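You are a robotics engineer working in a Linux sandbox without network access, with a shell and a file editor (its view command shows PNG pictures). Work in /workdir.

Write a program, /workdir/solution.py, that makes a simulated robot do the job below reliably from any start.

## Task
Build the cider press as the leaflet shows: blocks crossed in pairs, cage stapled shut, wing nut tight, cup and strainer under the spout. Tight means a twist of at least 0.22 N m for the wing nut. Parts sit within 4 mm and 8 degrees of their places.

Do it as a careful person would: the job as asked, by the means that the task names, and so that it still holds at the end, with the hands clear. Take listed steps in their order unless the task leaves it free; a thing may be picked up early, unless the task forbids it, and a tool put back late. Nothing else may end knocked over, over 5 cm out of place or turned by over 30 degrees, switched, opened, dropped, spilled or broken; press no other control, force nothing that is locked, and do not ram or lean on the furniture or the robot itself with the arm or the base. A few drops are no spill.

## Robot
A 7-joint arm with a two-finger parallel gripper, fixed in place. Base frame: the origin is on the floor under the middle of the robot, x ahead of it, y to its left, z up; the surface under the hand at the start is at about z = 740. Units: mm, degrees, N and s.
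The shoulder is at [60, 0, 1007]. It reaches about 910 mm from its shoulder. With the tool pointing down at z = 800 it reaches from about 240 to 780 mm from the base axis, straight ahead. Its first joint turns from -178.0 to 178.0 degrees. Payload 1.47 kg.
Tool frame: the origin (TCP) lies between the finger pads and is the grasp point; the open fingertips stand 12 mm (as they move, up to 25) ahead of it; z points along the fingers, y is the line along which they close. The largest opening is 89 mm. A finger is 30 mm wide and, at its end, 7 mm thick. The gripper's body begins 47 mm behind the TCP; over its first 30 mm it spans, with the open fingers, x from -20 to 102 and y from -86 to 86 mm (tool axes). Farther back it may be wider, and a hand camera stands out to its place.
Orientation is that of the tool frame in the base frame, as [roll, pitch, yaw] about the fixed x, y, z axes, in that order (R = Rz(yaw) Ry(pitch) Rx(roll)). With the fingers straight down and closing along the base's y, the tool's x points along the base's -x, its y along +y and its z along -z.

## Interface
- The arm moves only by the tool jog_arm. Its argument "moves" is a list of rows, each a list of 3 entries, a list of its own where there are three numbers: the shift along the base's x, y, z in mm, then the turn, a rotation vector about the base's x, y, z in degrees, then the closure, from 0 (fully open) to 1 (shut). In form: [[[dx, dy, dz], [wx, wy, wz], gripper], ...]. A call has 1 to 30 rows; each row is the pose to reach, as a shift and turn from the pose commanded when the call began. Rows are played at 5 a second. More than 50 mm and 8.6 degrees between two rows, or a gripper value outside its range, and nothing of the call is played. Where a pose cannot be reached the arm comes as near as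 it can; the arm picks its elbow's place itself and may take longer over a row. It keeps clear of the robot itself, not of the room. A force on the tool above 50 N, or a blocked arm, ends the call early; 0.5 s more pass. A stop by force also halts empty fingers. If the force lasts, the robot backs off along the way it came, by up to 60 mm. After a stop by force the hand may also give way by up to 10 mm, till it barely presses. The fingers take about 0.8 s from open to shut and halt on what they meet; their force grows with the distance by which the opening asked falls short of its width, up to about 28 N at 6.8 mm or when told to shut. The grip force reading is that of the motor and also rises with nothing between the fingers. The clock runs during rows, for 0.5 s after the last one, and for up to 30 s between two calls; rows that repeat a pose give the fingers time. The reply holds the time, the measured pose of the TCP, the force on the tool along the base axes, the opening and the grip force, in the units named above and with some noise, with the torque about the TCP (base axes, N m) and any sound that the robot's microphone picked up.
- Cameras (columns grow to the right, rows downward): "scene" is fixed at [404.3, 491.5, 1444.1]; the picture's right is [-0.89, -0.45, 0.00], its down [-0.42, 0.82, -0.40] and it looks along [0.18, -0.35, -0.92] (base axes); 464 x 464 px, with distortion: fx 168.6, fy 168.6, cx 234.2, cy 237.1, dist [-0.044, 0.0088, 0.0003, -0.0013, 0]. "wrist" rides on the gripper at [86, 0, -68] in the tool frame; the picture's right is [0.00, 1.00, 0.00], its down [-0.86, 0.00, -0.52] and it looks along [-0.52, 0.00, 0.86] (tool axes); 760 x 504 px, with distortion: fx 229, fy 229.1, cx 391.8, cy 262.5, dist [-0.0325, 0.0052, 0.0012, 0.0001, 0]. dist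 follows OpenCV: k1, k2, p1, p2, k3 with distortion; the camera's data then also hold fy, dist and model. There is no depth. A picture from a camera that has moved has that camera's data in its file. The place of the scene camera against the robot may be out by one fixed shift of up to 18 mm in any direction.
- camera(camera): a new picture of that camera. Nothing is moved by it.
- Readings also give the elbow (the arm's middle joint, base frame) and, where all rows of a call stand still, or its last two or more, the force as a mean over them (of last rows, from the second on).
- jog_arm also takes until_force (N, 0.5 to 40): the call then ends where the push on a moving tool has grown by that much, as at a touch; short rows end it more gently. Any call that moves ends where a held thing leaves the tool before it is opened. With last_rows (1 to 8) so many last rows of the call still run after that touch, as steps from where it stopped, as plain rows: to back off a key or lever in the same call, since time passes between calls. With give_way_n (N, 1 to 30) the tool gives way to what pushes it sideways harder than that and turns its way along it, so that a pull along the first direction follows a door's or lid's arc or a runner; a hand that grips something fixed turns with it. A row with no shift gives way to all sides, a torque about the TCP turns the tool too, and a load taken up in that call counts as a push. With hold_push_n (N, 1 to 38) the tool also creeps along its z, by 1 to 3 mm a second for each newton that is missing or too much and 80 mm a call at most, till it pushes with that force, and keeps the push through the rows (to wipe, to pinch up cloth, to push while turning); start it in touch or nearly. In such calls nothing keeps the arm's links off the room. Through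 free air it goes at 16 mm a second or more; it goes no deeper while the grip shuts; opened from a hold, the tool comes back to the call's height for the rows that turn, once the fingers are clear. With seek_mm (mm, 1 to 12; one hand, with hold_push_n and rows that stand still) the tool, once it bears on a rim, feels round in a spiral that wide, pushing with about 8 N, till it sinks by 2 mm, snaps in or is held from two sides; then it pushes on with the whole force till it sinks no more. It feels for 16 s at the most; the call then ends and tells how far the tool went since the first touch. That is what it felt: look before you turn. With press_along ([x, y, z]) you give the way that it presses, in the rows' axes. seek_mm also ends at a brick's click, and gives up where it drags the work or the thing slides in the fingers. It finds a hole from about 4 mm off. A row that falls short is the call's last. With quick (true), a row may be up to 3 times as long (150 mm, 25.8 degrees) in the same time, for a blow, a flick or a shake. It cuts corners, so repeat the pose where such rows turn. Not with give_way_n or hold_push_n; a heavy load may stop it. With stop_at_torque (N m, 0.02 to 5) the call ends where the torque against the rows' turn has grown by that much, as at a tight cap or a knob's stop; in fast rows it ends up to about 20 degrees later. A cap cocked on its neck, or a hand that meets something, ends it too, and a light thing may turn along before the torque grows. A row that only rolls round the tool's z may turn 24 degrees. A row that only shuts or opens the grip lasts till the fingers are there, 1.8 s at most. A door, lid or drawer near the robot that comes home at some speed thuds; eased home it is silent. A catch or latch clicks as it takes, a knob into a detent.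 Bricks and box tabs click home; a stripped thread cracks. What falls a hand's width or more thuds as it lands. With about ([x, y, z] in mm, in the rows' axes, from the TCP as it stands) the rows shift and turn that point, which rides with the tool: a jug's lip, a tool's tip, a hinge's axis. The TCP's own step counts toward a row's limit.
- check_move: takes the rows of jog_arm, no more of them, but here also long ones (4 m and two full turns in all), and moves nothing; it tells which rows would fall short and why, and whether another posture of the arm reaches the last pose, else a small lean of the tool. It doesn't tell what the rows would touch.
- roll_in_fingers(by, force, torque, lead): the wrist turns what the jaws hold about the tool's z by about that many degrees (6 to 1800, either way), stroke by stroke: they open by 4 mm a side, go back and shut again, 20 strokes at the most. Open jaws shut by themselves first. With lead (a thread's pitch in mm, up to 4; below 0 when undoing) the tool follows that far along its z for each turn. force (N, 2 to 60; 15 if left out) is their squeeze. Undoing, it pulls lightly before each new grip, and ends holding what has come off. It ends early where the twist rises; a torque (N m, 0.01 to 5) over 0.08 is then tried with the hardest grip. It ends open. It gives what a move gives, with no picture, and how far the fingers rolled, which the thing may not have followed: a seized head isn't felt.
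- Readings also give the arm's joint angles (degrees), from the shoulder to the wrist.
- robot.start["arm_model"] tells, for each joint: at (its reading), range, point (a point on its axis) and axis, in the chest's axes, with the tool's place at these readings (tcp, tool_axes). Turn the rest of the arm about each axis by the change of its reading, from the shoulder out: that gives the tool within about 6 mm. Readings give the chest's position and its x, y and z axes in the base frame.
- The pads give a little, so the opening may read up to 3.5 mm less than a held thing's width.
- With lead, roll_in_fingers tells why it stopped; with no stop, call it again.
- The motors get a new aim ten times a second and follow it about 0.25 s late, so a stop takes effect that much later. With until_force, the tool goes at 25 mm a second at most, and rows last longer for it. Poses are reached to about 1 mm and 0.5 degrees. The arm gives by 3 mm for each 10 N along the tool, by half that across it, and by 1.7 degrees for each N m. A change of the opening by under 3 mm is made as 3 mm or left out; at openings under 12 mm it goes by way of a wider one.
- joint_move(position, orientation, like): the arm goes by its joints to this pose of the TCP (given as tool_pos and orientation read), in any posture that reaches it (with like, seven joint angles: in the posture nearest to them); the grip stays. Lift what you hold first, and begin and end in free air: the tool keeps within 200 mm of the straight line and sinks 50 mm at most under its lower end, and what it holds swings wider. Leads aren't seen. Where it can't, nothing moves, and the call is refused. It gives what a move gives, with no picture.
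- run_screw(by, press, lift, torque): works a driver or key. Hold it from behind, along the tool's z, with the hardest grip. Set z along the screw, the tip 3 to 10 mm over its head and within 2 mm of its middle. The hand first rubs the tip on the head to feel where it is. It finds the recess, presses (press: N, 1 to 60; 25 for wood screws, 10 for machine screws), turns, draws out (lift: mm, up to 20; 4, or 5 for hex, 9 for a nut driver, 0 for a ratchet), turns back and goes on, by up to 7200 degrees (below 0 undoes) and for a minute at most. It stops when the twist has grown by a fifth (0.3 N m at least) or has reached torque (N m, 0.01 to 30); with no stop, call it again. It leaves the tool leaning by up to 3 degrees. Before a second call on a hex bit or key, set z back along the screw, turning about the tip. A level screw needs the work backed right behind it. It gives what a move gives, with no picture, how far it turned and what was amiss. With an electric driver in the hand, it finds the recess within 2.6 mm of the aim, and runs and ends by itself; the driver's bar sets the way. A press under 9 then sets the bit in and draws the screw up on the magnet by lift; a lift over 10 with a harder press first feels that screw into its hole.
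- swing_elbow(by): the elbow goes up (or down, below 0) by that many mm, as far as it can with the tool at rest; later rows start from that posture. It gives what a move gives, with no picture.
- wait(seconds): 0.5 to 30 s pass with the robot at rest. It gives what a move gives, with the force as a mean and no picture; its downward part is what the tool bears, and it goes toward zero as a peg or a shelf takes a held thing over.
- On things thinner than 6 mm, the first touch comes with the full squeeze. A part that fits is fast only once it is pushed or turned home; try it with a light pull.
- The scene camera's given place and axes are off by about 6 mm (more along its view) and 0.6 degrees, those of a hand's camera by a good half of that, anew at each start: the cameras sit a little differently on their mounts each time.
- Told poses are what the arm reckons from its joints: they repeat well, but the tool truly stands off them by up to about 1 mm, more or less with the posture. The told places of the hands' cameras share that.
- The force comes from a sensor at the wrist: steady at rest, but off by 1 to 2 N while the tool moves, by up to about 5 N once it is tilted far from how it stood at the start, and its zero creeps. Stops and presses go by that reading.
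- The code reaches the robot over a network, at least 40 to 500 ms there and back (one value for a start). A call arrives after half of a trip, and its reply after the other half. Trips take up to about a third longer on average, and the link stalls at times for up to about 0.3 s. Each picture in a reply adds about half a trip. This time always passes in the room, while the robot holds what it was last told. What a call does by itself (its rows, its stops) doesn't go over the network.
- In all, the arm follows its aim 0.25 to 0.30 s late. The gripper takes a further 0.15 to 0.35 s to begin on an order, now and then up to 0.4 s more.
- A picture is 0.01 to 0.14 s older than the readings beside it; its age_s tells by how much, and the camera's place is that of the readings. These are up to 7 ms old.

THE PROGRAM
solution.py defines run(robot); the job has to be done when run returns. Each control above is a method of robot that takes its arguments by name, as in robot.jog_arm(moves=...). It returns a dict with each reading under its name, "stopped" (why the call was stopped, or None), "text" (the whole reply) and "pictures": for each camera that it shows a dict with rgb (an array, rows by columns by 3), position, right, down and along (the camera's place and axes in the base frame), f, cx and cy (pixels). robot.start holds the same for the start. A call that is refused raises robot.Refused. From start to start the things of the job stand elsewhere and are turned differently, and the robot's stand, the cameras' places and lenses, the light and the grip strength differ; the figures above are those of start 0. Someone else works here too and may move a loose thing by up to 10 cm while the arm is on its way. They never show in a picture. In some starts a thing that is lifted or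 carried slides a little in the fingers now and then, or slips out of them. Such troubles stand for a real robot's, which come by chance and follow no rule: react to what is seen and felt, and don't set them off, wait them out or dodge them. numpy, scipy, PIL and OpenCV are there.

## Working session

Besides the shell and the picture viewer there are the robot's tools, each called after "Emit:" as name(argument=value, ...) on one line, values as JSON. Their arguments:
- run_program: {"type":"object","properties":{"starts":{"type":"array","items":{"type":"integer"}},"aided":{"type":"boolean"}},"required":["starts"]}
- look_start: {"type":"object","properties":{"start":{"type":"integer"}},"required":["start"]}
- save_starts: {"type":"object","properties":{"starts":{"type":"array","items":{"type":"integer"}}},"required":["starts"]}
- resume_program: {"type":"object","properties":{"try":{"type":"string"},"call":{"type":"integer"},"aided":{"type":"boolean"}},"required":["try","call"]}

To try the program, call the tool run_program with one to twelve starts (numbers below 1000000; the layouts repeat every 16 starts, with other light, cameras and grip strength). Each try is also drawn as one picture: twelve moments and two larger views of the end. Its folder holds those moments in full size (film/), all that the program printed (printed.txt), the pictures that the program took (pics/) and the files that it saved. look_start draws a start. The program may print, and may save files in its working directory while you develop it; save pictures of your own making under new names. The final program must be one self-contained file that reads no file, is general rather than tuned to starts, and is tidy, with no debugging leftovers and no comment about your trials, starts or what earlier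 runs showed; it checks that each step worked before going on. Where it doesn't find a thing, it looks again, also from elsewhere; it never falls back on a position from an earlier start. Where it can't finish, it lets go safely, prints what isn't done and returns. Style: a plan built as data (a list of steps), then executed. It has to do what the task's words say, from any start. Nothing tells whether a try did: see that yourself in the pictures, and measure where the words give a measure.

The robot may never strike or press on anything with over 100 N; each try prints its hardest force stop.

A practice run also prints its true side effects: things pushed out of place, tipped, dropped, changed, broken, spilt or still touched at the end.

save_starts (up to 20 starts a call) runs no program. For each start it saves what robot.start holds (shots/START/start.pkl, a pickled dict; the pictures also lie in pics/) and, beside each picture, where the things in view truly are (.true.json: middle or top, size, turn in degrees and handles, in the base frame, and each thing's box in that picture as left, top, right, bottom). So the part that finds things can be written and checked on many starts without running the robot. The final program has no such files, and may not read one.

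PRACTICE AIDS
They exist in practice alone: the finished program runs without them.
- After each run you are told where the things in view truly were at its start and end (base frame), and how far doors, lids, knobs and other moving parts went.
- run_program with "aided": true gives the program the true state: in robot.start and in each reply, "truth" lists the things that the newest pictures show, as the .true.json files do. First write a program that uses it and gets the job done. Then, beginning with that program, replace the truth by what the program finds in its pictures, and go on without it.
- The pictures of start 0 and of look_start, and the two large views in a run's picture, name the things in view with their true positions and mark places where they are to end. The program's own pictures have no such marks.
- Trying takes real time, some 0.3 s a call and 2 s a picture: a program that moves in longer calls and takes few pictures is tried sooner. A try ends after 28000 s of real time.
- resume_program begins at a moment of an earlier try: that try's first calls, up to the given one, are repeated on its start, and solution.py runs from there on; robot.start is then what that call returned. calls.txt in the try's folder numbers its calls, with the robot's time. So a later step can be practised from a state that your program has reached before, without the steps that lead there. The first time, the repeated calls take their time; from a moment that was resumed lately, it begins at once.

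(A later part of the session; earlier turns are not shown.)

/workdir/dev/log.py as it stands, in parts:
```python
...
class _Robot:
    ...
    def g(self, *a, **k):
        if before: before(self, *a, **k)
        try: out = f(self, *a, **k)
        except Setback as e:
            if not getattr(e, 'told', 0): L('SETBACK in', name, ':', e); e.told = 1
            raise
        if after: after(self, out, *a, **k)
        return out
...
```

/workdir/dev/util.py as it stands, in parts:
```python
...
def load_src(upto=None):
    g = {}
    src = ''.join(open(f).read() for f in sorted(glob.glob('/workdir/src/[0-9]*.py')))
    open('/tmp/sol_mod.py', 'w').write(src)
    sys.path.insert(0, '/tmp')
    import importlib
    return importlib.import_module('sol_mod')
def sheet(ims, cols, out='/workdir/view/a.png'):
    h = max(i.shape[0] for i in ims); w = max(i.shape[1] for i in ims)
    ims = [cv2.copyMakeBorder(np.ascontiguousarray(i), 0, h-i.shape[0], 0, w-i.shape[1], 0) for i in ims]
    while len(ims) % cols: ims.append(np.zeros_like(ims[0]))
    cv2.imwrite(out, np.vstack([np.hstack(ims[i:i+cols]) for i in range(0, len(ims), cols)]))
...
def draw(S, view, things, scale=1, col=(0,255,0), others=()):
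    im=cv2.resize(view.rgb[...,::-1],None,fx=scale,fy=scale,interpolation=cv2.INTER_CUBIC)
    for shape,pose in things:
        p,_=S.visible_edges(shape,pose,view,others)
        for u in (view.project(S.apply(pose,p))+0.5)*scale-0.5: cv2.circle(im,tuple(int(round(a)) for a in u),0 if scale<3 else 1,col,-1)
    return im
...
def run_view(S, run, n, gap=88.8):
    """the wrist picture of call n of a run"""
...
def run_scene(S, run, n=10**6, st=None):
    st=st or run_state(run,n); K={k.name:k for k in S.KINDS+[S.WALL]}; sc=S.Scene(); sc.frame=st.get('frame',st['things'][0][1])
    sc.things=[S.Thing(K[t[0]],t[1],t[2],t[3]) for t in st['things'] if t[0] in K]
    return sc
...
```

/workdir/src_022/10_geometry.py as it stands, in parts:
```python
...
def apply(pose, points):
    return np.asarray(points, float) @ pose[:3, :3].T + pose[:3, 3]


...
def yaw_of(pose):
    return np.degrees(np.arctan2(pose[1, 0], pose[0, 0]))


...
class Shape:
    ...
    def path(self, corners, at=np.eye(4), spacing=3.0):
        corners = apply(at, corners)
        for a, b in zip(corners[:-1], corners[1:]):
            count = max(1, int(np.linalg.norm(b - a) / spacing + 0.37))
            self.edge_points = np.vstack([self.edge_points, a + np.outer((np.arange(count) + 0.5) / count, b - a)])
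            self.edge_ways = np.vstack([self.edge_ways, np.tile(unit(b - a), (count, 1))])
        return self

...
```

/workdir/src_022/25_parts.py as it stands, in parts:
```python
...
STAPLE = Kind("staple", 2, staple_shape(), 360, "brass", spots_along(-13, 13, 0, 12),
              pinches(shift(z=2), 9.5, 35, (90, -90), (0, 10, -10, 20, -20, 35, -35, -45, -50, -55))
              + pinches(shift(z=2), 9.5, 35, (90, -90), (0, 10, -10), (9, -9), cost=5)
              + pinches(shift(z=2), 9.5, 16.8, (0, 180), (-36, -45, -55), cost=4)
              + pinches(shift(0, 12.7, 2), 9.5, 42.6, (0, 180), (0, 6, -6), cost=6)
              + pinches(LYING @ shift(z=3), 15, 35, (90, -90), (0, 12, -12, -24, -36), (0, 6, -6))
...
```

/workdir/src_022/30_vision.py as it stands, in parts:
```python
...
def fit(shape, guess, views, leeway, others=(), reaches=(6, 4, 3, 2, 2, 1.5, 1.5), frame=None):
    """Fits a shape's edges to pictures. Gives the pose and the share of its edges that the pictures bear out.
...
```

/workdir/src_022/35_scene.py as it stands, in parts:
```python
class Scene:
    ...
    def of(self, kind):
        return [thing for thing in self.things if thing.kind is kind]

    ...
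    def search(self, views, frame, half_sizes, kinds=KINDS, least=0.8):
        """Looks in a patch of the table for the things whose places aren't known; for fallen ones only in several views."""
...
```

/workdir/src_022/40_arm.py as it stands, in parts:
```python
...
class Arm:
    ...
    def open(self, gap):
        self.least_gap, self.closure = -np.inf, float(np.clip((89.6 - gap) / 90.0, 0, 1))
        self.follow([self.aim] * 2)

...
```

```bash
cd /workdir; cat dev/util.py dev/t_47.py; cat src/35_scene.py; sed -n 108,283p src/25_parts.py
```

```text
import sys, pickle, json, glob, time, os
import numpy as np, cv2
def load_src(upto=None):
    g = {}
    src = ''.join(open(f).read() for f in sorted(glob.glob('/workdir/src/[0-9]*.py')))
    open('/tmp/sol_mod.py', 'w').write(src)
    sys.path.insert(0, '/tmp')
    import importlib
    return importlib.import_module('sol_mod')
def sheet(ims, cols, out='/workdir/view/a.png'):
    h = max(i.shape[0] for i in ims); w = max(i.shape[1] for i in ims)
    ims = [cv2.copyMakeBorder(np.ascontiguousarray(i), 0, h-i.shape[0], 0, w-i.shape[1], 0) for i in ims]
    while len(ims) % cols: ims.append(np.zeros_like(ims[0]))
    cv2.imwrite(out, np.vstack([np.hstack(ims[i:i+cols]) for i in range(0, len(ims), cols)]))
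class FakeRobot:
    def __init__(s, start): s.start = start
def truth(s):
    out = {}
    for f in glob.glob('/workdir/shots/%d/pics/000_*.true.json' % s):
        for t in json.load(open(f))['things']: out[(t['name'], tuple(t['centre']))] = t
    return list(out.values())
def draw(S, view, things, scale=1, col=(0,255,0), others=()):
    im=cv2.resize(view.rgb[...,::-1],None,fx=scale,fy=scale,interpolation=cv2.INTER_CUBIC)
    for shape,pose in things:
        p,_=S.visible_edges(shape,pose,view,others)
        for u in (view.project(S.apply(pose,p))+0.5)*scale-0.5: cv2.circle(im,tuple(int(round(a)) for a in u),0 if scale<3 else 1,col,-1)
    return im
def survey_views(S, s):
    d=pickle.load(open(f'/workdir/runs/008_start{s}/survey.pkl','rb'))
    arm=S.Arm(FakeRobot(d['start'])); views=[arm.view_of(p) for p in d['pics']]
    f=f'/tmp/cal_{s}.pkl'
    if not os.path.exists(f):
        K=S.KINDS['press']
        ch=S.Chart(S.shift(450,0,740),(300,450),views[:1],[])
        pose=next(ch.matches(K.shape,360,np.eye(4)))[0]
        pose,m,sup=S.calibrate(K.shape,pose,views[6:]); pickle.dump((pose,m),open(f,'wb'))
    pose,m=pickle.load(open(f,'rb'))
    for v in views: v.mount=m
    arm.mount=m
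    return arm,views,pose
def run_state(run, n=10**6):
    fs=[f for f in sorted(glob.glob(f'/workdir/runs/{run}/state[0-9]*.pkl'))]
    return pickle.load(open([f for f in fs if int(f[-7:-4])<=n and int(f[-7:-4])>0][-1] if n>=int(fs[1][-7:-4]) else fs[1],'rb'))
def run_view(S, run, n, gap=88.8):
    """the wrist picture of call n of a run"""
    calls=[int(l.split()[0]) for l in open(f'/workdir/runs/{run}/calls.txt') if 'camera' in l]
    refused=[int(l[1:l.index(']')]) for l in open(f'/workdir/runs/{run}/log.txt') if 'REFUSED' in l]
    total=sum(1 for _ in open(f'/workdir/runs/{run}/calls.txt'))
    pics=sorted(glob.glob(f'/workdir/runs/{run}/pics/*_wrist.png'),key=lambda f:int(os.path.basename(f).split('_')[0]))[1:]
    f=pics[calls.index(n-sum(r<n for r in refused))]
    p=json.load(open(f[:-3]+'json')); p['rgb']=cv2.imread(f)[...,::-1]
    st=run_state(run,n)
    return S.View(p,S.told_camera(p)@S.inverse(st['told']),st['mount'],gap)
def run_scene(S, run, n=10**6, st=None):
    st=st or run_state(run,n); K={k.name:k for k in S.KINDS+[S.WALL]}; sc=S.Scene(); sc.frame=st.get('frame',st['things'][0][1])
    sc.things=[S.Thing(K[t[0]],t[1],t[2],t[3]) for t in st['things'] if t[0] in K]
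    return sc
def unpack(S, v):
    w=S.View.__new__(S.View); w.rgb=np.ascontiguousarray(v['rgb']); w.smooth=cv2.GaussianBlur(w.rgb.astype(np.float32),(0,0),0.6)
    for k in ('tool','mount','gap','focus','centre','warp'): setattr(w,k,v[k])
    return w
def drops(kind=None, run='017'):
    for f in sorted(glob.glob(f'/workdir/runs/{run}_start*/drop*.pkl')):
        d=pickle.load(open(f,'rb')); d['id']=f.split('_start')[1].replace('/drop','.')[:-4]
        if kind is None or d['kind'] in kind: yield d
def first_survey(S, run):
    lines=open(f'/workdir/runs/{run}/log.txt').read().split('\n'); num=lambda l:int(l[1:l.index(']')])
    n0=[num(l) for l in lines if ' survey' in l][0]; refused=[num(l) for l in lines if 'REFUSED' in l]
    calls=[int(l.split()[0]) for l in open(f'/workdir/runs/{run}/calls.txt') if 'camera' in l]
    ns=[n for n in range(n0+1,n0+60) if n not in refused and n-sum(r<n for r in refused) in calls][:8]
    return [run_view(S,run,n) for n in ns]
import sys; sys.path.insert(0,'/workdir/dev')
from util import *
S=load_src(); np.set_printoptions(precision=1,suppress=True,linewidth=190)
def lean(p): return round(-np.degrees(np.arcsin(p[2,0])))
d=pickle.load(open('/workdir/runs/021_start47/k456_fall.pkl','rb')); views=[unpack(S,v) for v in d['views']]
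sc=run_scene(S,None,st=d['state']); th=[t for t in sc.things if not t.sure][0]; th.fallen=True
sc.search(views,d['frame'],d['half'],[S.STAPLE]); print(th.middle,th.pose[2,:3],S.apply(th.pose,S.STAPLE.shape.corners)[:,2].min())
start=pickle.load(open('/workdir/shots/15/start.pkl','rb')); pl=S.Planner(S.Joints(start),sc,start['pictures']['scene']['position'])
tr=pl.transfer(th,pl.free_places(th)); print(tr and (tr.cost,lean(tr.take.way[-1]),lean(tr.put.way[-1])))
sh=pl.shove(th); print(sh and (sh[1],lean(sh[0].way[-1])))
print([(t.kind.name,t.pose[:3,3],round(S.yaw_of(t.pose),1)) for t in sc.things if t.kind in (S.LEAFLET,S.CUP,S.REST)], len(pl.free_spots(th)), len(pl.free_pushes(th)))
takes,least=pl.takes(th,th.pose,th.stance.grips)
for g in th.stance.grips:
    p=th.pose@g.pose
    print(lean(p),round(S.yaw_of(p)),'%.1f %.1f'%(least[g],takes(g).cost if least[g]<np.inf else np.inf),[(t.kind.name[:4],*[round(S.clearance(S.apply(p,x),[t.body],15)) for x in S.hand_skin(g.opening)]) for t in sc.things if t is not th and S.clearance(S.apply(p,np.vstack(S.hand_skin(g.opening))),[t.body],8)<8],end=' | ')


class Scene:
    """What is known of the things on the table."""

    def __init__(self):
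        self.things, self.frame = [], None

    def lay_out(self, press):
        """Places the table, and the wall behind it, by the pose of the press."""
        self.frame = level(moved(press, (TABLE - press[2, 3]) * UP))
        self.things = [thing for thing in self.things if thing.kind is not WALL] + [Thing(WALL, self.frame, built=True)]

    def on_table(self, points, margin=0.0):
        """Which points lie over the table, that far inside its edges."""
        local = apply(inverse(self.frame), points)[..., :2]
        return ((local > TABLE_TOP[0] + margin) & (local < TABLE_TOP[1] - margin)).all(-1)

    def of(self, kind):
        return [thing for thing in self.things if thing.kind is kind]

    def bodies(self, but=None):
        return [thing.body for thing in self.things if thing is not but]

    def screens(self, but=None):
        """The bodies that are tall enough to hide others."""
        return [thing.body for thing in self.things if thing is not but and thing.sure and thing.kind is not WALL
                and (thing.built or thing.kind.shape.half[2] > 25)]

    def best_views(self, kind, pose, views, but=None):
        """The three nearest views that show most of a thing."""
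        spots, screens = kind.spots_at(pose), self.screens(but)
        views = sorted(views, key=lambda view: np.linalg.norm(view.eye - pose[:3, 3]))
        return [view for view in views if view.shows(spots, screens).mean() > 0.6][:3]

    def may_be(self, kind, pose, fallen=False):
        """Whether such a thing could be there: on the table and clear of the others; only a fallen one may lie on them."""
        if kind is PRESS:
            return True
        if kind is LEAFLET and not (self.on_table(pose[:3, 3], 60) and pose[:3, 0] @ self.frame[:3, 1] > 0):
            return False
        spots, bodies = kind.spots_at(pose), [thing.body for thing in self.things if thing.sure]
        if fallen:
            outside = apply(pose, kind.shape.skin)
            bottom = outside[:, 2].min()
            if bottom > TABLE + 6 and clearance(outside[outside[:, 2] < bottom + 12], bodies, 6) >= 6:
                return False
            room = np.median([clearance(point[None], bodies) for point in (spots + at_height(spots[:, :2], bottom)) / 2])
        else:
            room = clearance(np.vstack([spots, at_height(spots[:, :2], TABLE + 4)]), bodies)
        return self.on_table(pose[:3, 3]) and room > 0.5

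    def try_guess(self, kind, guess, views, fallen):
        """How well the views show such a thing near a guess, and at what pose; 0 where the colour is wrong."""
        views = self.best_views(kind, guess, views) if self.may_be(kind, guess, fallen) else []
        if not views:
            return 0.0, guess
        tint = np.median([view.tint(kind.spots_at(guess)) for view in views], 0)
        if (tint < TINTS[kind.colour][0]).any() or (tint > TINTS[kind.colour][1]).any():
            return 0.0, guess
        pose, support = fit(kind.shape, guess, views, (5, 5, 0.5, 0.1, 0.1, 5), self.screens(), (4, 3, 2, 2, 1.5))
        if fallen and support < 0.75:
            tilted, share = fit(kind.shape, guess, views, (6, 6, 8, 8, 8, 6), self.screens(), (6, 5, 4, 3, 3, 2, 2, 1.5))
            if share - 0.06 > support and apply(tilted, kind.shape.corners)[:, 2].min() > TABLE - 4:
                pose, support = tilted, share - 0.06
        if fallen and kind is CAGE:     # its top and bottom look much alike, but for the dark lugs
            lugs = apply(pose @ shift(z=-8), LUGS)
            support -= 0.2 * max(np.median([view.tint(lugs)[2] for view in views]) + 0.6, 0)
        return support, pose

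    def candidates(self, kind, lying, chart, least, fallen):
        """The poses at which a chart's pictures may show such a thing lying so, each with its merit."""
        stance = kind.stance_at(lying)
        for spot, score in chart.matches(kind.shape, stance.period, lying, 5 if stance.then else 2):
            guesses = [spot @ turn(z=angle) @ lying for angle in ((0, 180) if stance.period > 180 else (0,))]
            support, pose = max((self.try_guess(kind, guess, chart.views, fallen) for guess in guesses), key=itemgetter(0))
            if support + score / 2 > least:
                yield support + score / 2, pose

    def search(self, views, frame, half_sizes, kinds=KINDS, least=0.8):
        """Looks in a patch of the table for the things whose places aren't known; for fallen ones only in several views."""
        for kind in kinds:
            wanted = kind.count - sum(thing.sure for thing in self.of(kind))
            fallen = any(thing.fallen for thing in self.of(kind))
            if wanted <= 0 or (fallen and len(views) < 2):
                continue
            chart, found = Chart(frame, half_sizes, views, self.screens()), []
            ways = [shift(z=height) for height in kind.heights + (LEDGES if fallen else ())]
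            for lying in ways + [stance.pose for stance in kind.stances[1:] if fallen]:
                found += islice(self.candidates(kind, lying, chart, least, fallen), wanted + (3 if fallen else 8))
            for guess, _ in (haunt for thing in self.of(kind) if thing.fallen for haunt in thing.haunts):
                support, pose = self.try_guess(kind, guess, views, True)
                found += [(support + 0.3, pose)] if support + 0.3 > least else []
            for _, pose in sorted(found, key=itemgetter(0), reverse=True):
                if wanted and self.may_be(kind, pose, fallen):
                    self.enter(kind, pose)
                    wanted -= 1

    def search_table(self, views, least=0.8):
        self.search(views, self.frame @ shift(*TABLE_TOP.mean(0)), np.ptp(TABLE_TOP, axis=0) / 2 + 40, least=least)

    def enter(self, kind, pose):
        """Notes a thing that was found: the nearest that had gone missing, or a new one."""
        missing = [thing for thing in self.of(kind) if not thing.sure]
        if missing:
            thing = min(missing, key=lambda thing: apart(thing.pose, pose)[0])
            thing.pose, thing.sure, thing.fallen = pose, True, False
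            thing.way_out = next((way_out for haunt, way_out in thing.haunts if apart(haunt, pose)[0] < 6), ())
        else:
            self.things.append(Thing(kind, pose))

    def update(self, view, centre):
        """Checks the loose things round a place against a new picture, and finds those that have been moved."""
        for thing in self.things:
            loose = not (thing.built or thing.fallen) and np.linalg.norm(thing.middle - centre) < 300
            if loose and self.best_views(thing.kind, thing.pose, [view], thing):
                shape, screens = thing.kind.shape, self.screens(thing)
                pose, support = fit(shape, thing.pose, [view], (3, 3, 0.3, 0.1, 0.1, 3), screens, (3, 2, 1.5))
                support = (2 * support + weakest_support(shape, pose, view, screens, np.eye(3, 2))) / 3
                thing.sure = support > (0.5 if thing.sure else 0.65)
                if thing.sure:
                    thing.pose = pose
        self.search([view], shift(*centre[:2], TABLE), (300, 300), KINDS[2:])
    for y in (-210, -120, -40, 40, 120, 210):
        leaflet.path([(0, y, 4.5), (136, y, 240)], spacing=8)
    return leaflet.path([(0, -210, 4), (0, 210, 4)], spacing=8)


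@dataclass(eq=False)
class Stance:
    """A way to lie on the table, and the stance to which a thing is turned next on its way back upright."""
    pose: np.ndarray
    period: float
    spots: np.ndarray
    grips: list
    then: "Stance" = None

    @property
    def drop(self):
        """How far above the table a thing that was taken from this stance is let go."""
        return 2.0 if self.then else 0.0


@dataclass(eq=False)
class Kind:
    """A kind of thing: how many there are, their shape, its turn of symmetry, where it shows which colour, its grips."""
    name: str
    count: int
    shape: Shape
    period: float
    colour: str
    spots: np.ndarray
    grips: list = ()
    heights: tuple = (0.0,)     # above the table, at which it may be found

    def __post_init__(self):
        self.stances = [Stance(self.shape.laid(shift()), self.period, self.spots, self.grips)]

    def may_topple(self, rotation, period, spots, grips, then=None):
        """Adds a stance, with those of the grips at which the hand keeps clear of the thing itself."""
        def fits(grip):
            hand = np.vstack(hand_skin(grip.release))
            return all(clearance(apply(grip.pose, hand - back * UP), [(self.shape, shift())], 1) >= 1 for back in (0, 12))
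        grips = [replace(grip, axial=True) for grip in grips if fits(grip)]
        self.stances.append(Stance(self.shape.laid(rotation), period, spots, grips, then or self.stances[0]))
        return self.stances[-1]

    def stance_at(self, pose):
        return max(self.stances, key=lambda stance: stance.pose[2, :3] @ pose[2, :3])

    def spots_at(self, pose):
        return apply(pose, self.stance_at(pose).spots)


def spots_along(x0, x1, y, z):
    return at_height(np.c_[np.linspace(x0, x1, 9), np.full(9, y)], z)


LEANS, FAR_LEANS, SKEWS = (0, 12, -12, 24, -24, 35, -36, -48), (-36, -48, -56), (25, -25, 34, -34, 42, -42)
PRESS = Kind("press", 1, press_shape(), 360, "red", at_height(arc(50), FLOOR))
LEAFLET = Kind("leaflet", 1, leaflet_shape(), 360, "pale",
               np.array([(x, y, 6 + x * 1.73) for x in range(10, 71, 15) for y in range(-180, 181, 60)]))
WALL = Kind("wall", 1, Shape().box(-900, 900, 480, 600, -50, 900, edges=False), 360, "pale", np.zeros((0, 3)))
CAGE = Kind("cage half", 2, cage_shape(), 360, "wood", at_height(arc(74.5, -77.4, 77.4, 8), 94),
            [grip for gap in (0, 1, -1, 2, -2) for grip in
             pinches(turn(z=22.12 * gap) @ shift(74.8, 0, 70), 24, 11.4, (90, -90), LEANS, cost=2.5 * abs(gap))])
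DISC = Kind("drain disc", 1, Shape().drum(67.8, 0, 10).drum(13.8, 10, 24).circle(7.9, 24), 0, "wood",
            at_height(arc(50), 10), pinches(shift(z=12), 12, 27.6, (0,), (0, 20, -20, 37, 41, -40)))
MOON = Kind("half-moon board", 2, moon_shape(), 360, "wood", at_height(arc(55, -80, 80, 12), 12),
            pinches(shift(33.8, 0, 14), 12, 19.2, (90, -90), LEANS, (0, 14, -14, 24, -24))
            + pinches(shift(33.8, 0, 14), 12, 19.2, (90, -90), FAR_LEANS, skews=SKEWS))
REST = Kind("staple rest", 1, rest_shape(), 180, "wood", spots_along(-35, 35, 0, REST_TOP))
PLATE = Kind("pressure plate", 1, Shape().drum(43.8, 0, 6).drum(15.7, 6, 18).circle(8, 18), 0, "red",
             at_height(arc(32), 6), pinches(shift(z=8), 10, 31.4, (0,), LEANS))
CUP = Kind("cup", 1, cup_shape(), 360, "pale", at_height(arc(25.5), 54),
           pinches(shift(z=32), 22, 54, (0, 180), LEANS)
           + pinches(shift(z=32), 22, 54, (25, -25, 48, -48, 132, -132, 155, -155), LEANS, cost=1)
           + pinches(shift(z=47.5), 6.5, 54, (70, -70, 90, -90, 110, -110), LEANS, cost=4))
BLOCK = Kind("block", 6, Shape().box(-49.7, 49.7, -10.85, 10.85, 0, 20), 180, "wood", spots_along(-42, 42, 0, 20),
             pinches(shift(z=3), 17, BLOCK_SIDES[0], (0,), LEANS, (0, 22, -22, 30, -30))
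             + pinches(shift(z=3), 17, BLOCK_SIDES[0], (0,), FAR_LEANS, skews=SKEWS))
STRAINER = Kind("strainer", 1, strainer_shape(), 0, "grey", at_height(arc(23), 9),
                pinches(shift(z=4), 13, 58, (0,), LEANS))
WASHER = Kind("washer", 1, Shape().drum(17.6, 0, 5).circle(8.4, 5), 0, "brass", at_height(arc(13), 5),
              pinches(shift(z=-3), 8, 35.2, (0,), LEANS) + pinches(shift(z=1.6), 3.4, 35.2, (0,), LEANS, cost=5),
              (8.2, 0.0))
NUT = Kind("wing nut", 1, nut_shape(), 180, "dark",
           np.vstack([at_height(arc(11, count=9), 20), [(22, 0, 34), (-22, 0, 34)]]),
           pinches(shift(z=3), 17, 29.6, (0,), LEANS) + pinches(shift(z=18.5), 14, 59, (90,), LEANS, cost=2)
           + pinches(shift(z=3), 17, 29.6, (20, -20), FAR_LEANS, cost=3))
STAPLE = Kind("staple", 2, staple_shape(), 360, "brass", spots_along(-13, 13, 0, 12),
              pinches(shift(z=2), 9.5, 35, (90, -90), (0, 10, -10, 20, -20, 35, -35, -45, -50, -55))
              + pinches(shift(z=2), 9.5, 35, (90, -90), (0, 10, -10), (9, -9), cost=5)
              + pinches(shift(z=2), 9.5, 16.8, (0, 180), (-36, -45, -55), cost=4)
              + pinches(shift(0, 12.7, 2), 9.5, 42.6, (0, 180), (0, 6, -6), cost=6)
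              + pinches(LYING @ shift(z=3), 15, 35, (90, -90), (0, 12, -12, -24, -36), (0, 6, -6))
              + pinches(LYING @ shift(z=3), 15, 35, (90, -90), (24, -48), (0, 6, -6), cost=2)
              + pinches(LYING @ shift(z=10), 8, 11, (0, 180), (0, -12, -24, -36, -48), cost=8))
KINDS = [PRESS, LEAFLET, CAGE, DISC, MOON, REST, PLATE, CUP, BLOCK, STRAINER, WASHER, NUT, STAPLE]
TINTS = {   # the least and the most redness, yellowness and lightness, against the table's grey
    "red": ((0.55, -0.3, -2.0), (2.5, 0.5, 0.3)),
    "wood": ((0.08, 0.17, -0.9), (0.5, 0.68, 0.7)),
    "brass": ((0.0, 0.55, -0.9), (0.55, 2.5, 1.0)),
    "dark": ((-0.18, -0.18, -3.0), (0.2, 0.2, -0.3)),
    "pale": ((-0.15, -0.15, 0.03), (0.22, 0.22, 2.0)),
    "grey": ((-0.15, -0.15, -0.5), (0.15, 0.15, 1.2)),
}


def add_toppled_stances():
    """A toppled thing is taken with the hand leaning far to one side, and set up with it leaning to the other."""
    leans, on_side = (0, -20, -45, -50, -55, 35), turn(x=90)

    spots = at_height(arc(74.5, -55, 55, 6), 47)
    grips = [grip for side in (1, -1) for grip in
             pinches(turn(z=side * 77.4) @ shift(74.8, 0, 42) @ turn(x=-side * 90) @ shift(z=-8), 19, 9, (90, -90),
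                     (0, 20, -20, 38, -38, 48, -48))
             + pinches(turn(z=side * 66.4) @ shift(74.8, 0, 75), 19, 11, (90, -90), (42, -42, -52), cost=1)
             + pinches(turn(z=side * 55.3) @ shift(74.8, 0, 75), 19, 10, (90, -90), (42, -42, -52), cost=2)]
    on_its_back = CAGE.may_topple(turn(y=90), 360, spots, grips)
    for rotation in (turn(y=90) @ turn(z=11), turn(y=90) @ turn(z=-11), turn(y=-90)):
        CAGE.may_topple(rotation, 360, spots, grips)
    CAGE.may_topple(turn(x=180), 360, at_height(spots[:, :2], 0), grips, on_its_back)

    def floor_under(kind, rotation, point):
        lying = kind.shape.laid(rotation)
        return inverse(lying) @ shift(*apply(lying, point)[:2], 2.5)

    for rotation in (turn(x=30), turn(x=60), on_side):      # with its legs propped up, or on its head
        STAPLE.may_topple(rotation, 360, spots_along(-13, 13, 0, 6),
                          pinches(floor_under(STAPLE, rotation, 6 * UP), 12, 35, (90, -90), leans, (0, 8, -8)))

    def topple_nut(rotation, then=None):
        grips = pinches(floor_under(NUT, rotation, 25 * UP), 10, 58, (90, -90), leans)
        return NUT.may_topple(rotation, 360, at_height(arc(8), 10), grips, then)
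    topple_nut(on_side @ turn(z=22))
    topple_nut(on_side @ turn(z=-22))
    topple_nut(turn(x=125), topple_nut(on_side))

    for handle in (-31, 90, 211):
        rotation = on_side @ turn(z=handle)
        CUP.may_topple(rotation, 360, at_height(arc(15), 25),
                       pinches(shift(z=35) @ inverse(rotation) @ shift(z=-8), 14, 54, (90, -90), leans))

    spots, (width, height) = spots_along(-42, 42, 0, 10), BLOCK_SIDES
    on_end = BLOCK.may_topple(turn(y=-90), 180, spots, pinches(shift(25, 0, 3), 17, width, (180,), (-45, -50, -55))
                              + pinches(shift(35, 0, 10) @ turn(y=90), 14, width, (0,), (0, -20)))
    floor = shift(25, -8, 10) @ inverse(on_side)
    BLOCK.may_topple(on_side, 180, spots, pinches(floor, 18, height, (180,), leans)
                     + pinches(floor, 18, height, (0, 180), LEANS, (0, 12, -12), cost=3), on_end)


add_toppled_stances()


@dataclass(eq=False)
class Thing:
    kind: Kind
    pose: np.ndarray
    sure: bool = True       # the last look at its place showed it there
    built: bool = False
    setbacks: int = 0
    falls: int = 0
    way_out: tuple = ()     # offsets by which it leaves a tight place, the farthest first
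    failed: tuple = ()      # the grips that have gone wrong on it
    fallen: bool = False    # it is missing, and may lie in any stance and on top of others
    haunts: tuple = ()      # where it was last taken from and bound for: poses, each with its way out

    @property
    def body(self):
        return self.kind.shape, self.pose

    @property
    def middle(self):
        return apply(self.pose, self.kind.shape.middle)

    @property
    def stance(self):
        return self.kind.stance_at(self.pose)
```

```bash
cd /workdir; cat > dev/t_56.py <<'EOF'
import sys; sys.path.insert(0,'/workdir/dev')
from util import *
S=load_src(); np.set_printoptions(precision=1,suppress=True,linewidth=190)
run='022_start56'; sc=run_scene(S,run,430); halves=sc.of(S.CAGE); ims=[]
st=[t for t in sc.of(S.STAPLE) if not t.built][0]
def lugs():
    l=np.vstack([S.apply(h.pose,S.LUGS) for h in halves]); return l[l[:,0]<460]
print('before',lugs().ravel(),[ (h.pose[:3,3],round(S.yaw_of(h.pose),1)) for h in halves])
for n in (498,503,507,511,515,520,524,528,532,536,541):
    rel=n in (503,520,541)
    v=run_view(S,run,n,43.9 if rel else 36)
    grip=[g for g in S.STAPLE.grips if g.width==35][0]
    bodies=[t.body for t in sc.things if t is not st]
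    sh=[]
    for h in halves:
        pose,share=S.fit(h.kind.shape,h.pose,[v],(3,3,0.7,0.3,0.3,3),[t.body for t in sc.things if t is not h and t is not st]); sh.append(round(share,2))
        if share>0.45: h.pose=pose
    print(n,lugs().ravel(),sh,[ (h.pose[:3,3],round(S.yaw_of(h.pose),1)) for h in halves], v.tool[:3,3])
    if n in (498,507,524,536):
        im=draw(S,v,[h.body for h in halves],3,others=[b for b in bodies])
        ims.append(im[100:800,650:1750])
sheet(ims,2,'/tmp/a.png')
EOF
python dev/t_56.py
```

```text
before [367.3 -47.7 930.2 367.2 -72.4 930.3] [(array([458.3, -60.3, 844.2]), np.float64(89.6)), (array([458.2, -60.6, 844.3]), np.float64(-90.2))]
498 [367.5 -48.  930.2 367.2 -71.9 930.1] [np.float32(0.88), np.float32(0.88)] [(array([458.6, -60.4, 844.4]), np.float64(90.0)), (array([458.3, -60.2, 844.2]), np.float64(-90.3))] [363.3 -59.9 997.5]
503 [367.5 -47.8 930.  367.6 -71.9 929.8] [np.float32(0.81), np.float32(0.83)] [(array([458.7, -60.5, 844.3]), np.float64(89.8)), (array([458.8, -60.2, 844. ]), np.float64(-90.3))] [364.  -59.5 996.9]
507 [366.6 -46.8 929.9 366.9 -70.8 929.8] [np.float32(0.9), np.float32(0.87)] [(array([457.7, -60.2, 844.2]), np.float64(89.4)), (array([458.1, -59.7, 844. ]), np.float64(-90.6))] [ 364.5  -58.9 1000.3]
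511 [366.6 -46.9 929.9 366.9 -70.9 929.8] [np.float32(0.88), np.float32(0.88)] [(array([457.8, -60.3, 844.2]), np.float64(89.4)), (array([458.1, -59.9, 843.9]), np.float64(-90.6))] [361.8 -59.2 997.8]
515 [366.7 -46.7 929.9 367.  -70.7 929.8] [np.float32(0.88), np.float32(0.86)] [(array([457.8, -60.1, 844.2]), np.float64(89.3)), (array([458.2, -59.7, 843.8]), np.float64(-90.6))] [362.3 -59.1 997.2]
520 [365.9 -46.3 930.  366.  -70.5 930.1] [np.float32(0.81), np.float32(0.83)] [(array([456.9, -60.1, 844.3]), np.float64(89.1)), (array([457.2, -59.3, 844.1]), np.float64(-90.5))] [365.2 -59.  997.3]
524 [365.8 -46.4 930.  366.  -70.4 930.1] [np.float32(0.88), np.float32(0.89)] [(array([456.8, -60.3, 844.3]), np.float64(89.1)), (array([457.1, -59.3, 844.1]), np.float64(-90.6))] [ 365.   -57.8 1001.5]
528 [365.7 -46.5 930.1 365.8 -70.6 930.1] [np.float32(0.86), np.float32(0.89)] [(array([456.8, -60.2, 844.4]), np.float64(89.1)), (array([457. , -59.5, 844.2]), np.float64(-90.6))] [361.1 -58.4 998.2]
532 [365.7 -46.6 930.  365.8 -70.6 929.9] [np.float32(0.89), np.float32(0.89)] [(array([456.7, -60.4, 844.3]), np.float64(89.1)), (array([457. , -59.5, 844. ]), np.float64(-90.6))] [361.2 -59.1 997.8]
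536 [365.9 -46.5 929.9 366.  -70.7 929.9] [np.float32(0.88), np.float32(0.88)] [(array([456.9, -60.3, 844.2]), np.float64(89.1)), (array([457.1, -59.5, 844. ]), np.float64(-90.5))] [364.5 -58.3 996.6]
541 [368.  -47.4 930.  368.1 -69.7 929.8] [np.float32(0.85), np.float32(0.86)] [(array([459.1, -60.4, 844.3]), np.float64(89.6)), (array([459.4, -59.5, 843.9]), np.float64(-91.2))] [360.6 -59.1 996.9]
```

View /tmp/a.png

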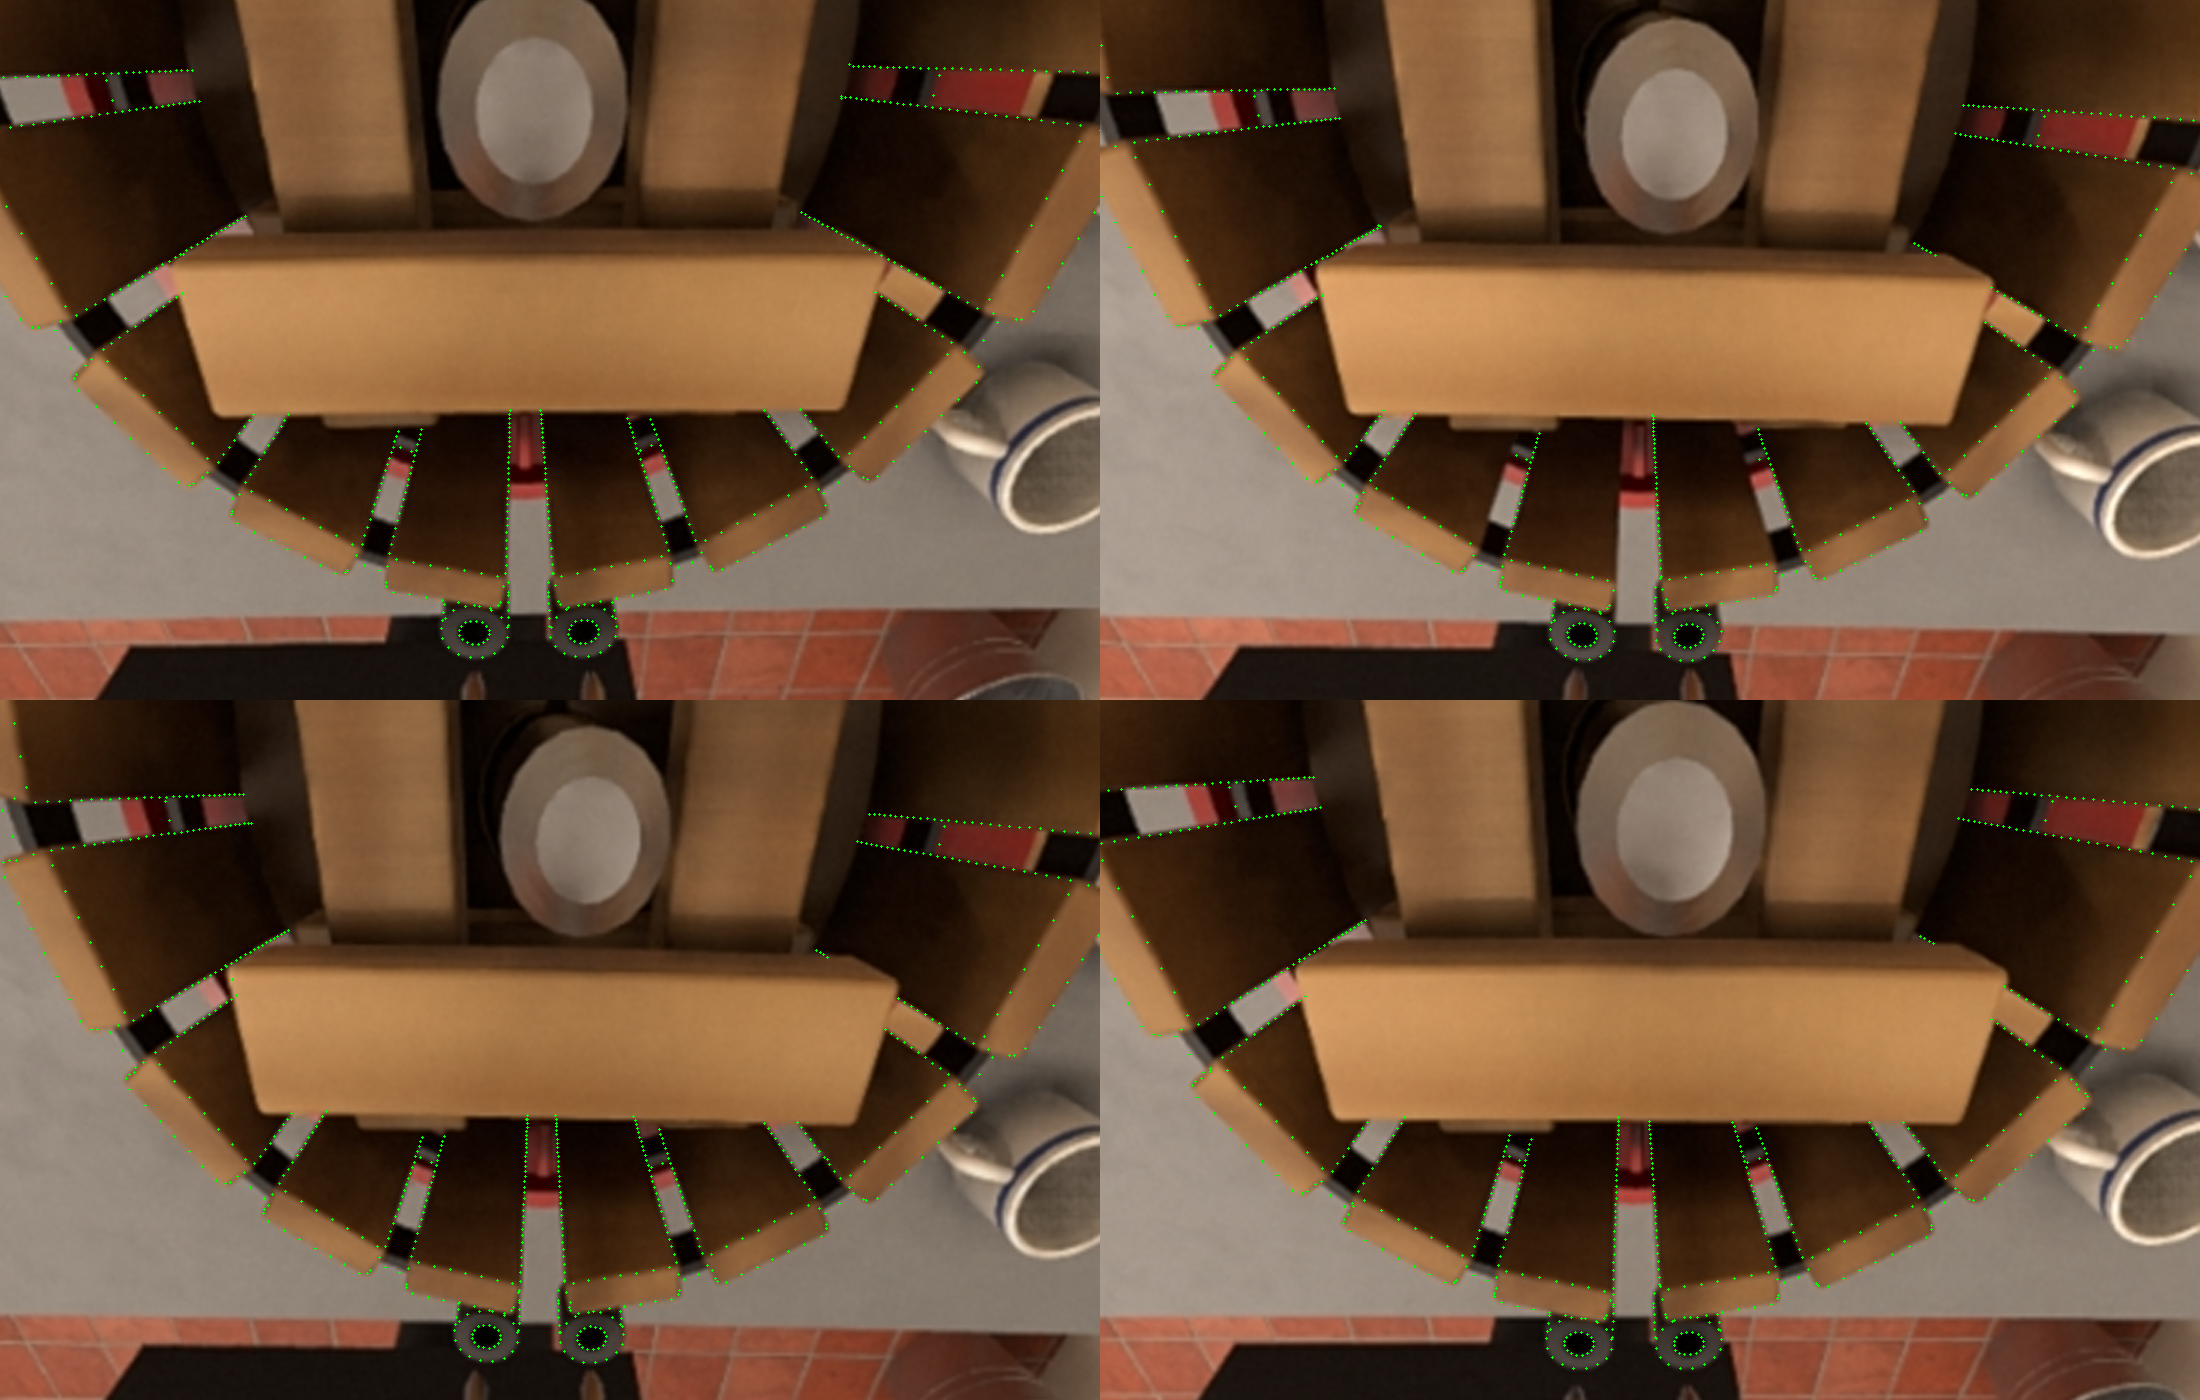

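```bash
cd /workdir; cat > dev/rel.py <<'EOF'
import re,glob,collections,sys
import numpy as np
out=collections.defaultdict(list)
for f in sorted(glob.glob('/workdir/runs/0[12][0-9]_start*/log.txt')):
    run=f.split('/')[-2]
    if run[:3] not in ('018','019','021','022'): continue
    L=open(f).read().split('\n'); relay=False
    for i,l in enumerate(L):
        if ' take ' in l: relay='RELAY' in l; tk=l
        if 'lowered' in l:
            loc=[]
            for m in L[i+1:i+5]:
                if 'locate' in m and (not loc or m.split()[0]==loc[0].split()[0]): loc.append(m)
                elif loc: break
            if not loc: continue
            kind=re.search(r'locate (.*?) \[',loc[0]).group(1); sups=[float(m.split()[-1]) for m in loc]
            z=float(re.search(r'short by \[(.*?)\]',l).group(1).split()[2])
            nxt=L[i+1+len(loc)] if i+1+len(loc)<len(L) else ''
            out[kind+(' relay' if relay else '')].append((run,int(loc[0][1:loc[0].index(']')]),sups,z,'placed' in nxt))
for k,v in out.items():
    s=np.array([x[2][0] for x in v]); z=np.array([x[3] for x in v])
    print(k,len(v),'sup',np.percentile(s,(0,2,10,50)).round(2),'short',np.percentile(z,(0,2,50,100)).round(1),'redo',[(x[0][:3]+'_'+x[0][9:],*x[1:4]) for x in v if not x[4]], 'low',[(x[0][:3]+'_'+x[0][9:],*x[1:4]) for x in v if max(x[2])<0.58 and x[4]][:12])
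import pickle; pickle.dump(dict(out),open('/tmp/rel.pkl','wb'))
EOF
python dev/rel.py
```

```text
drain disc 40 sup [0.79 0.82 0.87 0.89] short [-2.2 -1.7 -1.  -0.4] redo [] low []
half-moon board 80 sup [0.69 0.74 0.76 0.83] short [-2.3 -2.  -0.9  0. ] redo [] low []
block 239 sup [0.58 0.67 0.82 0.93] short [-5.3 -2.7 -0.6  0.2] redo [] low []
block relay 10 sup [0.99 0.99 0.99 1.  ] short [-2.8 -2.7 -0.7  0.7] redo [] low []
cage half 78 sup [0.59 0.6  0.62 0.71] short [-3.8 -1.5 -0.8  0.1] redo [] low []
staple 157 sup [0.46 0.53 0.63 0.77] short [-4.7 -3.7 -0.4  0.8] redo [('019_29', 365, [0.57, 0.71], -1.1), ('019_29', 374, [0.7, 0.84], -1.6), ('019_32', 434, [0.47, 0.48], -3.4), ('019_40', 456, [0.57, 0.75], -1.4), ('021_46', 375, [0.53, 0.75], -0.9), ('021_46', 384, [0.71, 0.86], -2.2), ('021_48', 353, [0.63, 0.81], -0.5), ('021_51', 385, [0.66, 0.85], -1.2), ('022_56', 503, [0.67, 0.83], -1.5), ('022_56', 520, [0.55, 0.96], -3.7)] low [('018_38', 451, [0.54, 0.56], 0.2), ('022_56', 541, [0.46, 0.28], -4.3)]
staple relay 45 sup [0.58 0.59 0.63 0.8 ] short [-2.2 -1.6 -0.6  0.1] redo [] low []
pressure plate 33 sup [0.69 0.7  0.72 0.79] short [-1.4 -1.3 -0.8  0. ] redo [] low []
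washer 33 sup [0.51 0.52 0.54 0.71] short [-1.2 -1.  -0.3  0.6] redo [] low []
wing nut 34 sup [0.62 0.63 0.7  0.74] short [-2.4 -2.1 -0.8  0. ] redo [('018_38', 622, [0.74], -2.4)] low []
cup 33 sup [0.73 0.76 0.79 0.92] short [-2.4 -2.  -0.6 -0.1] redo [] low []
strainer 34 sup [0.52 0.57 0.67 0.78] short [-1.  -0.7 -0.   0.6] redo [('021_42', 747, [0.59, 0.57], -0.2)] low []
cage half relay 6 sup [0.7  0.7  0.7  0.78] short [-0.8 -0.8 -0.4  0.3] redo [] low []
cup relay 8 sup [0.63 0.65 0.74 0.91] short [-1.6 -1.5 -0.5  0. ] redo [] low []
half-moon board relay 6 sup [0.77 0.78 0.8  0.87] short [-8.3 -7.8 -1.8 -0.2] redo [] low []
washer relay 1 sup [0.95 0.95 0.95 0.95] short [-1. -1. -1. -1.] redo [] low []
wing nut relay 2 sup [0.79 0.79 0.79 0.8 ] short [-0.4 -0.4 -0.2  0.1] redo [] low []
```

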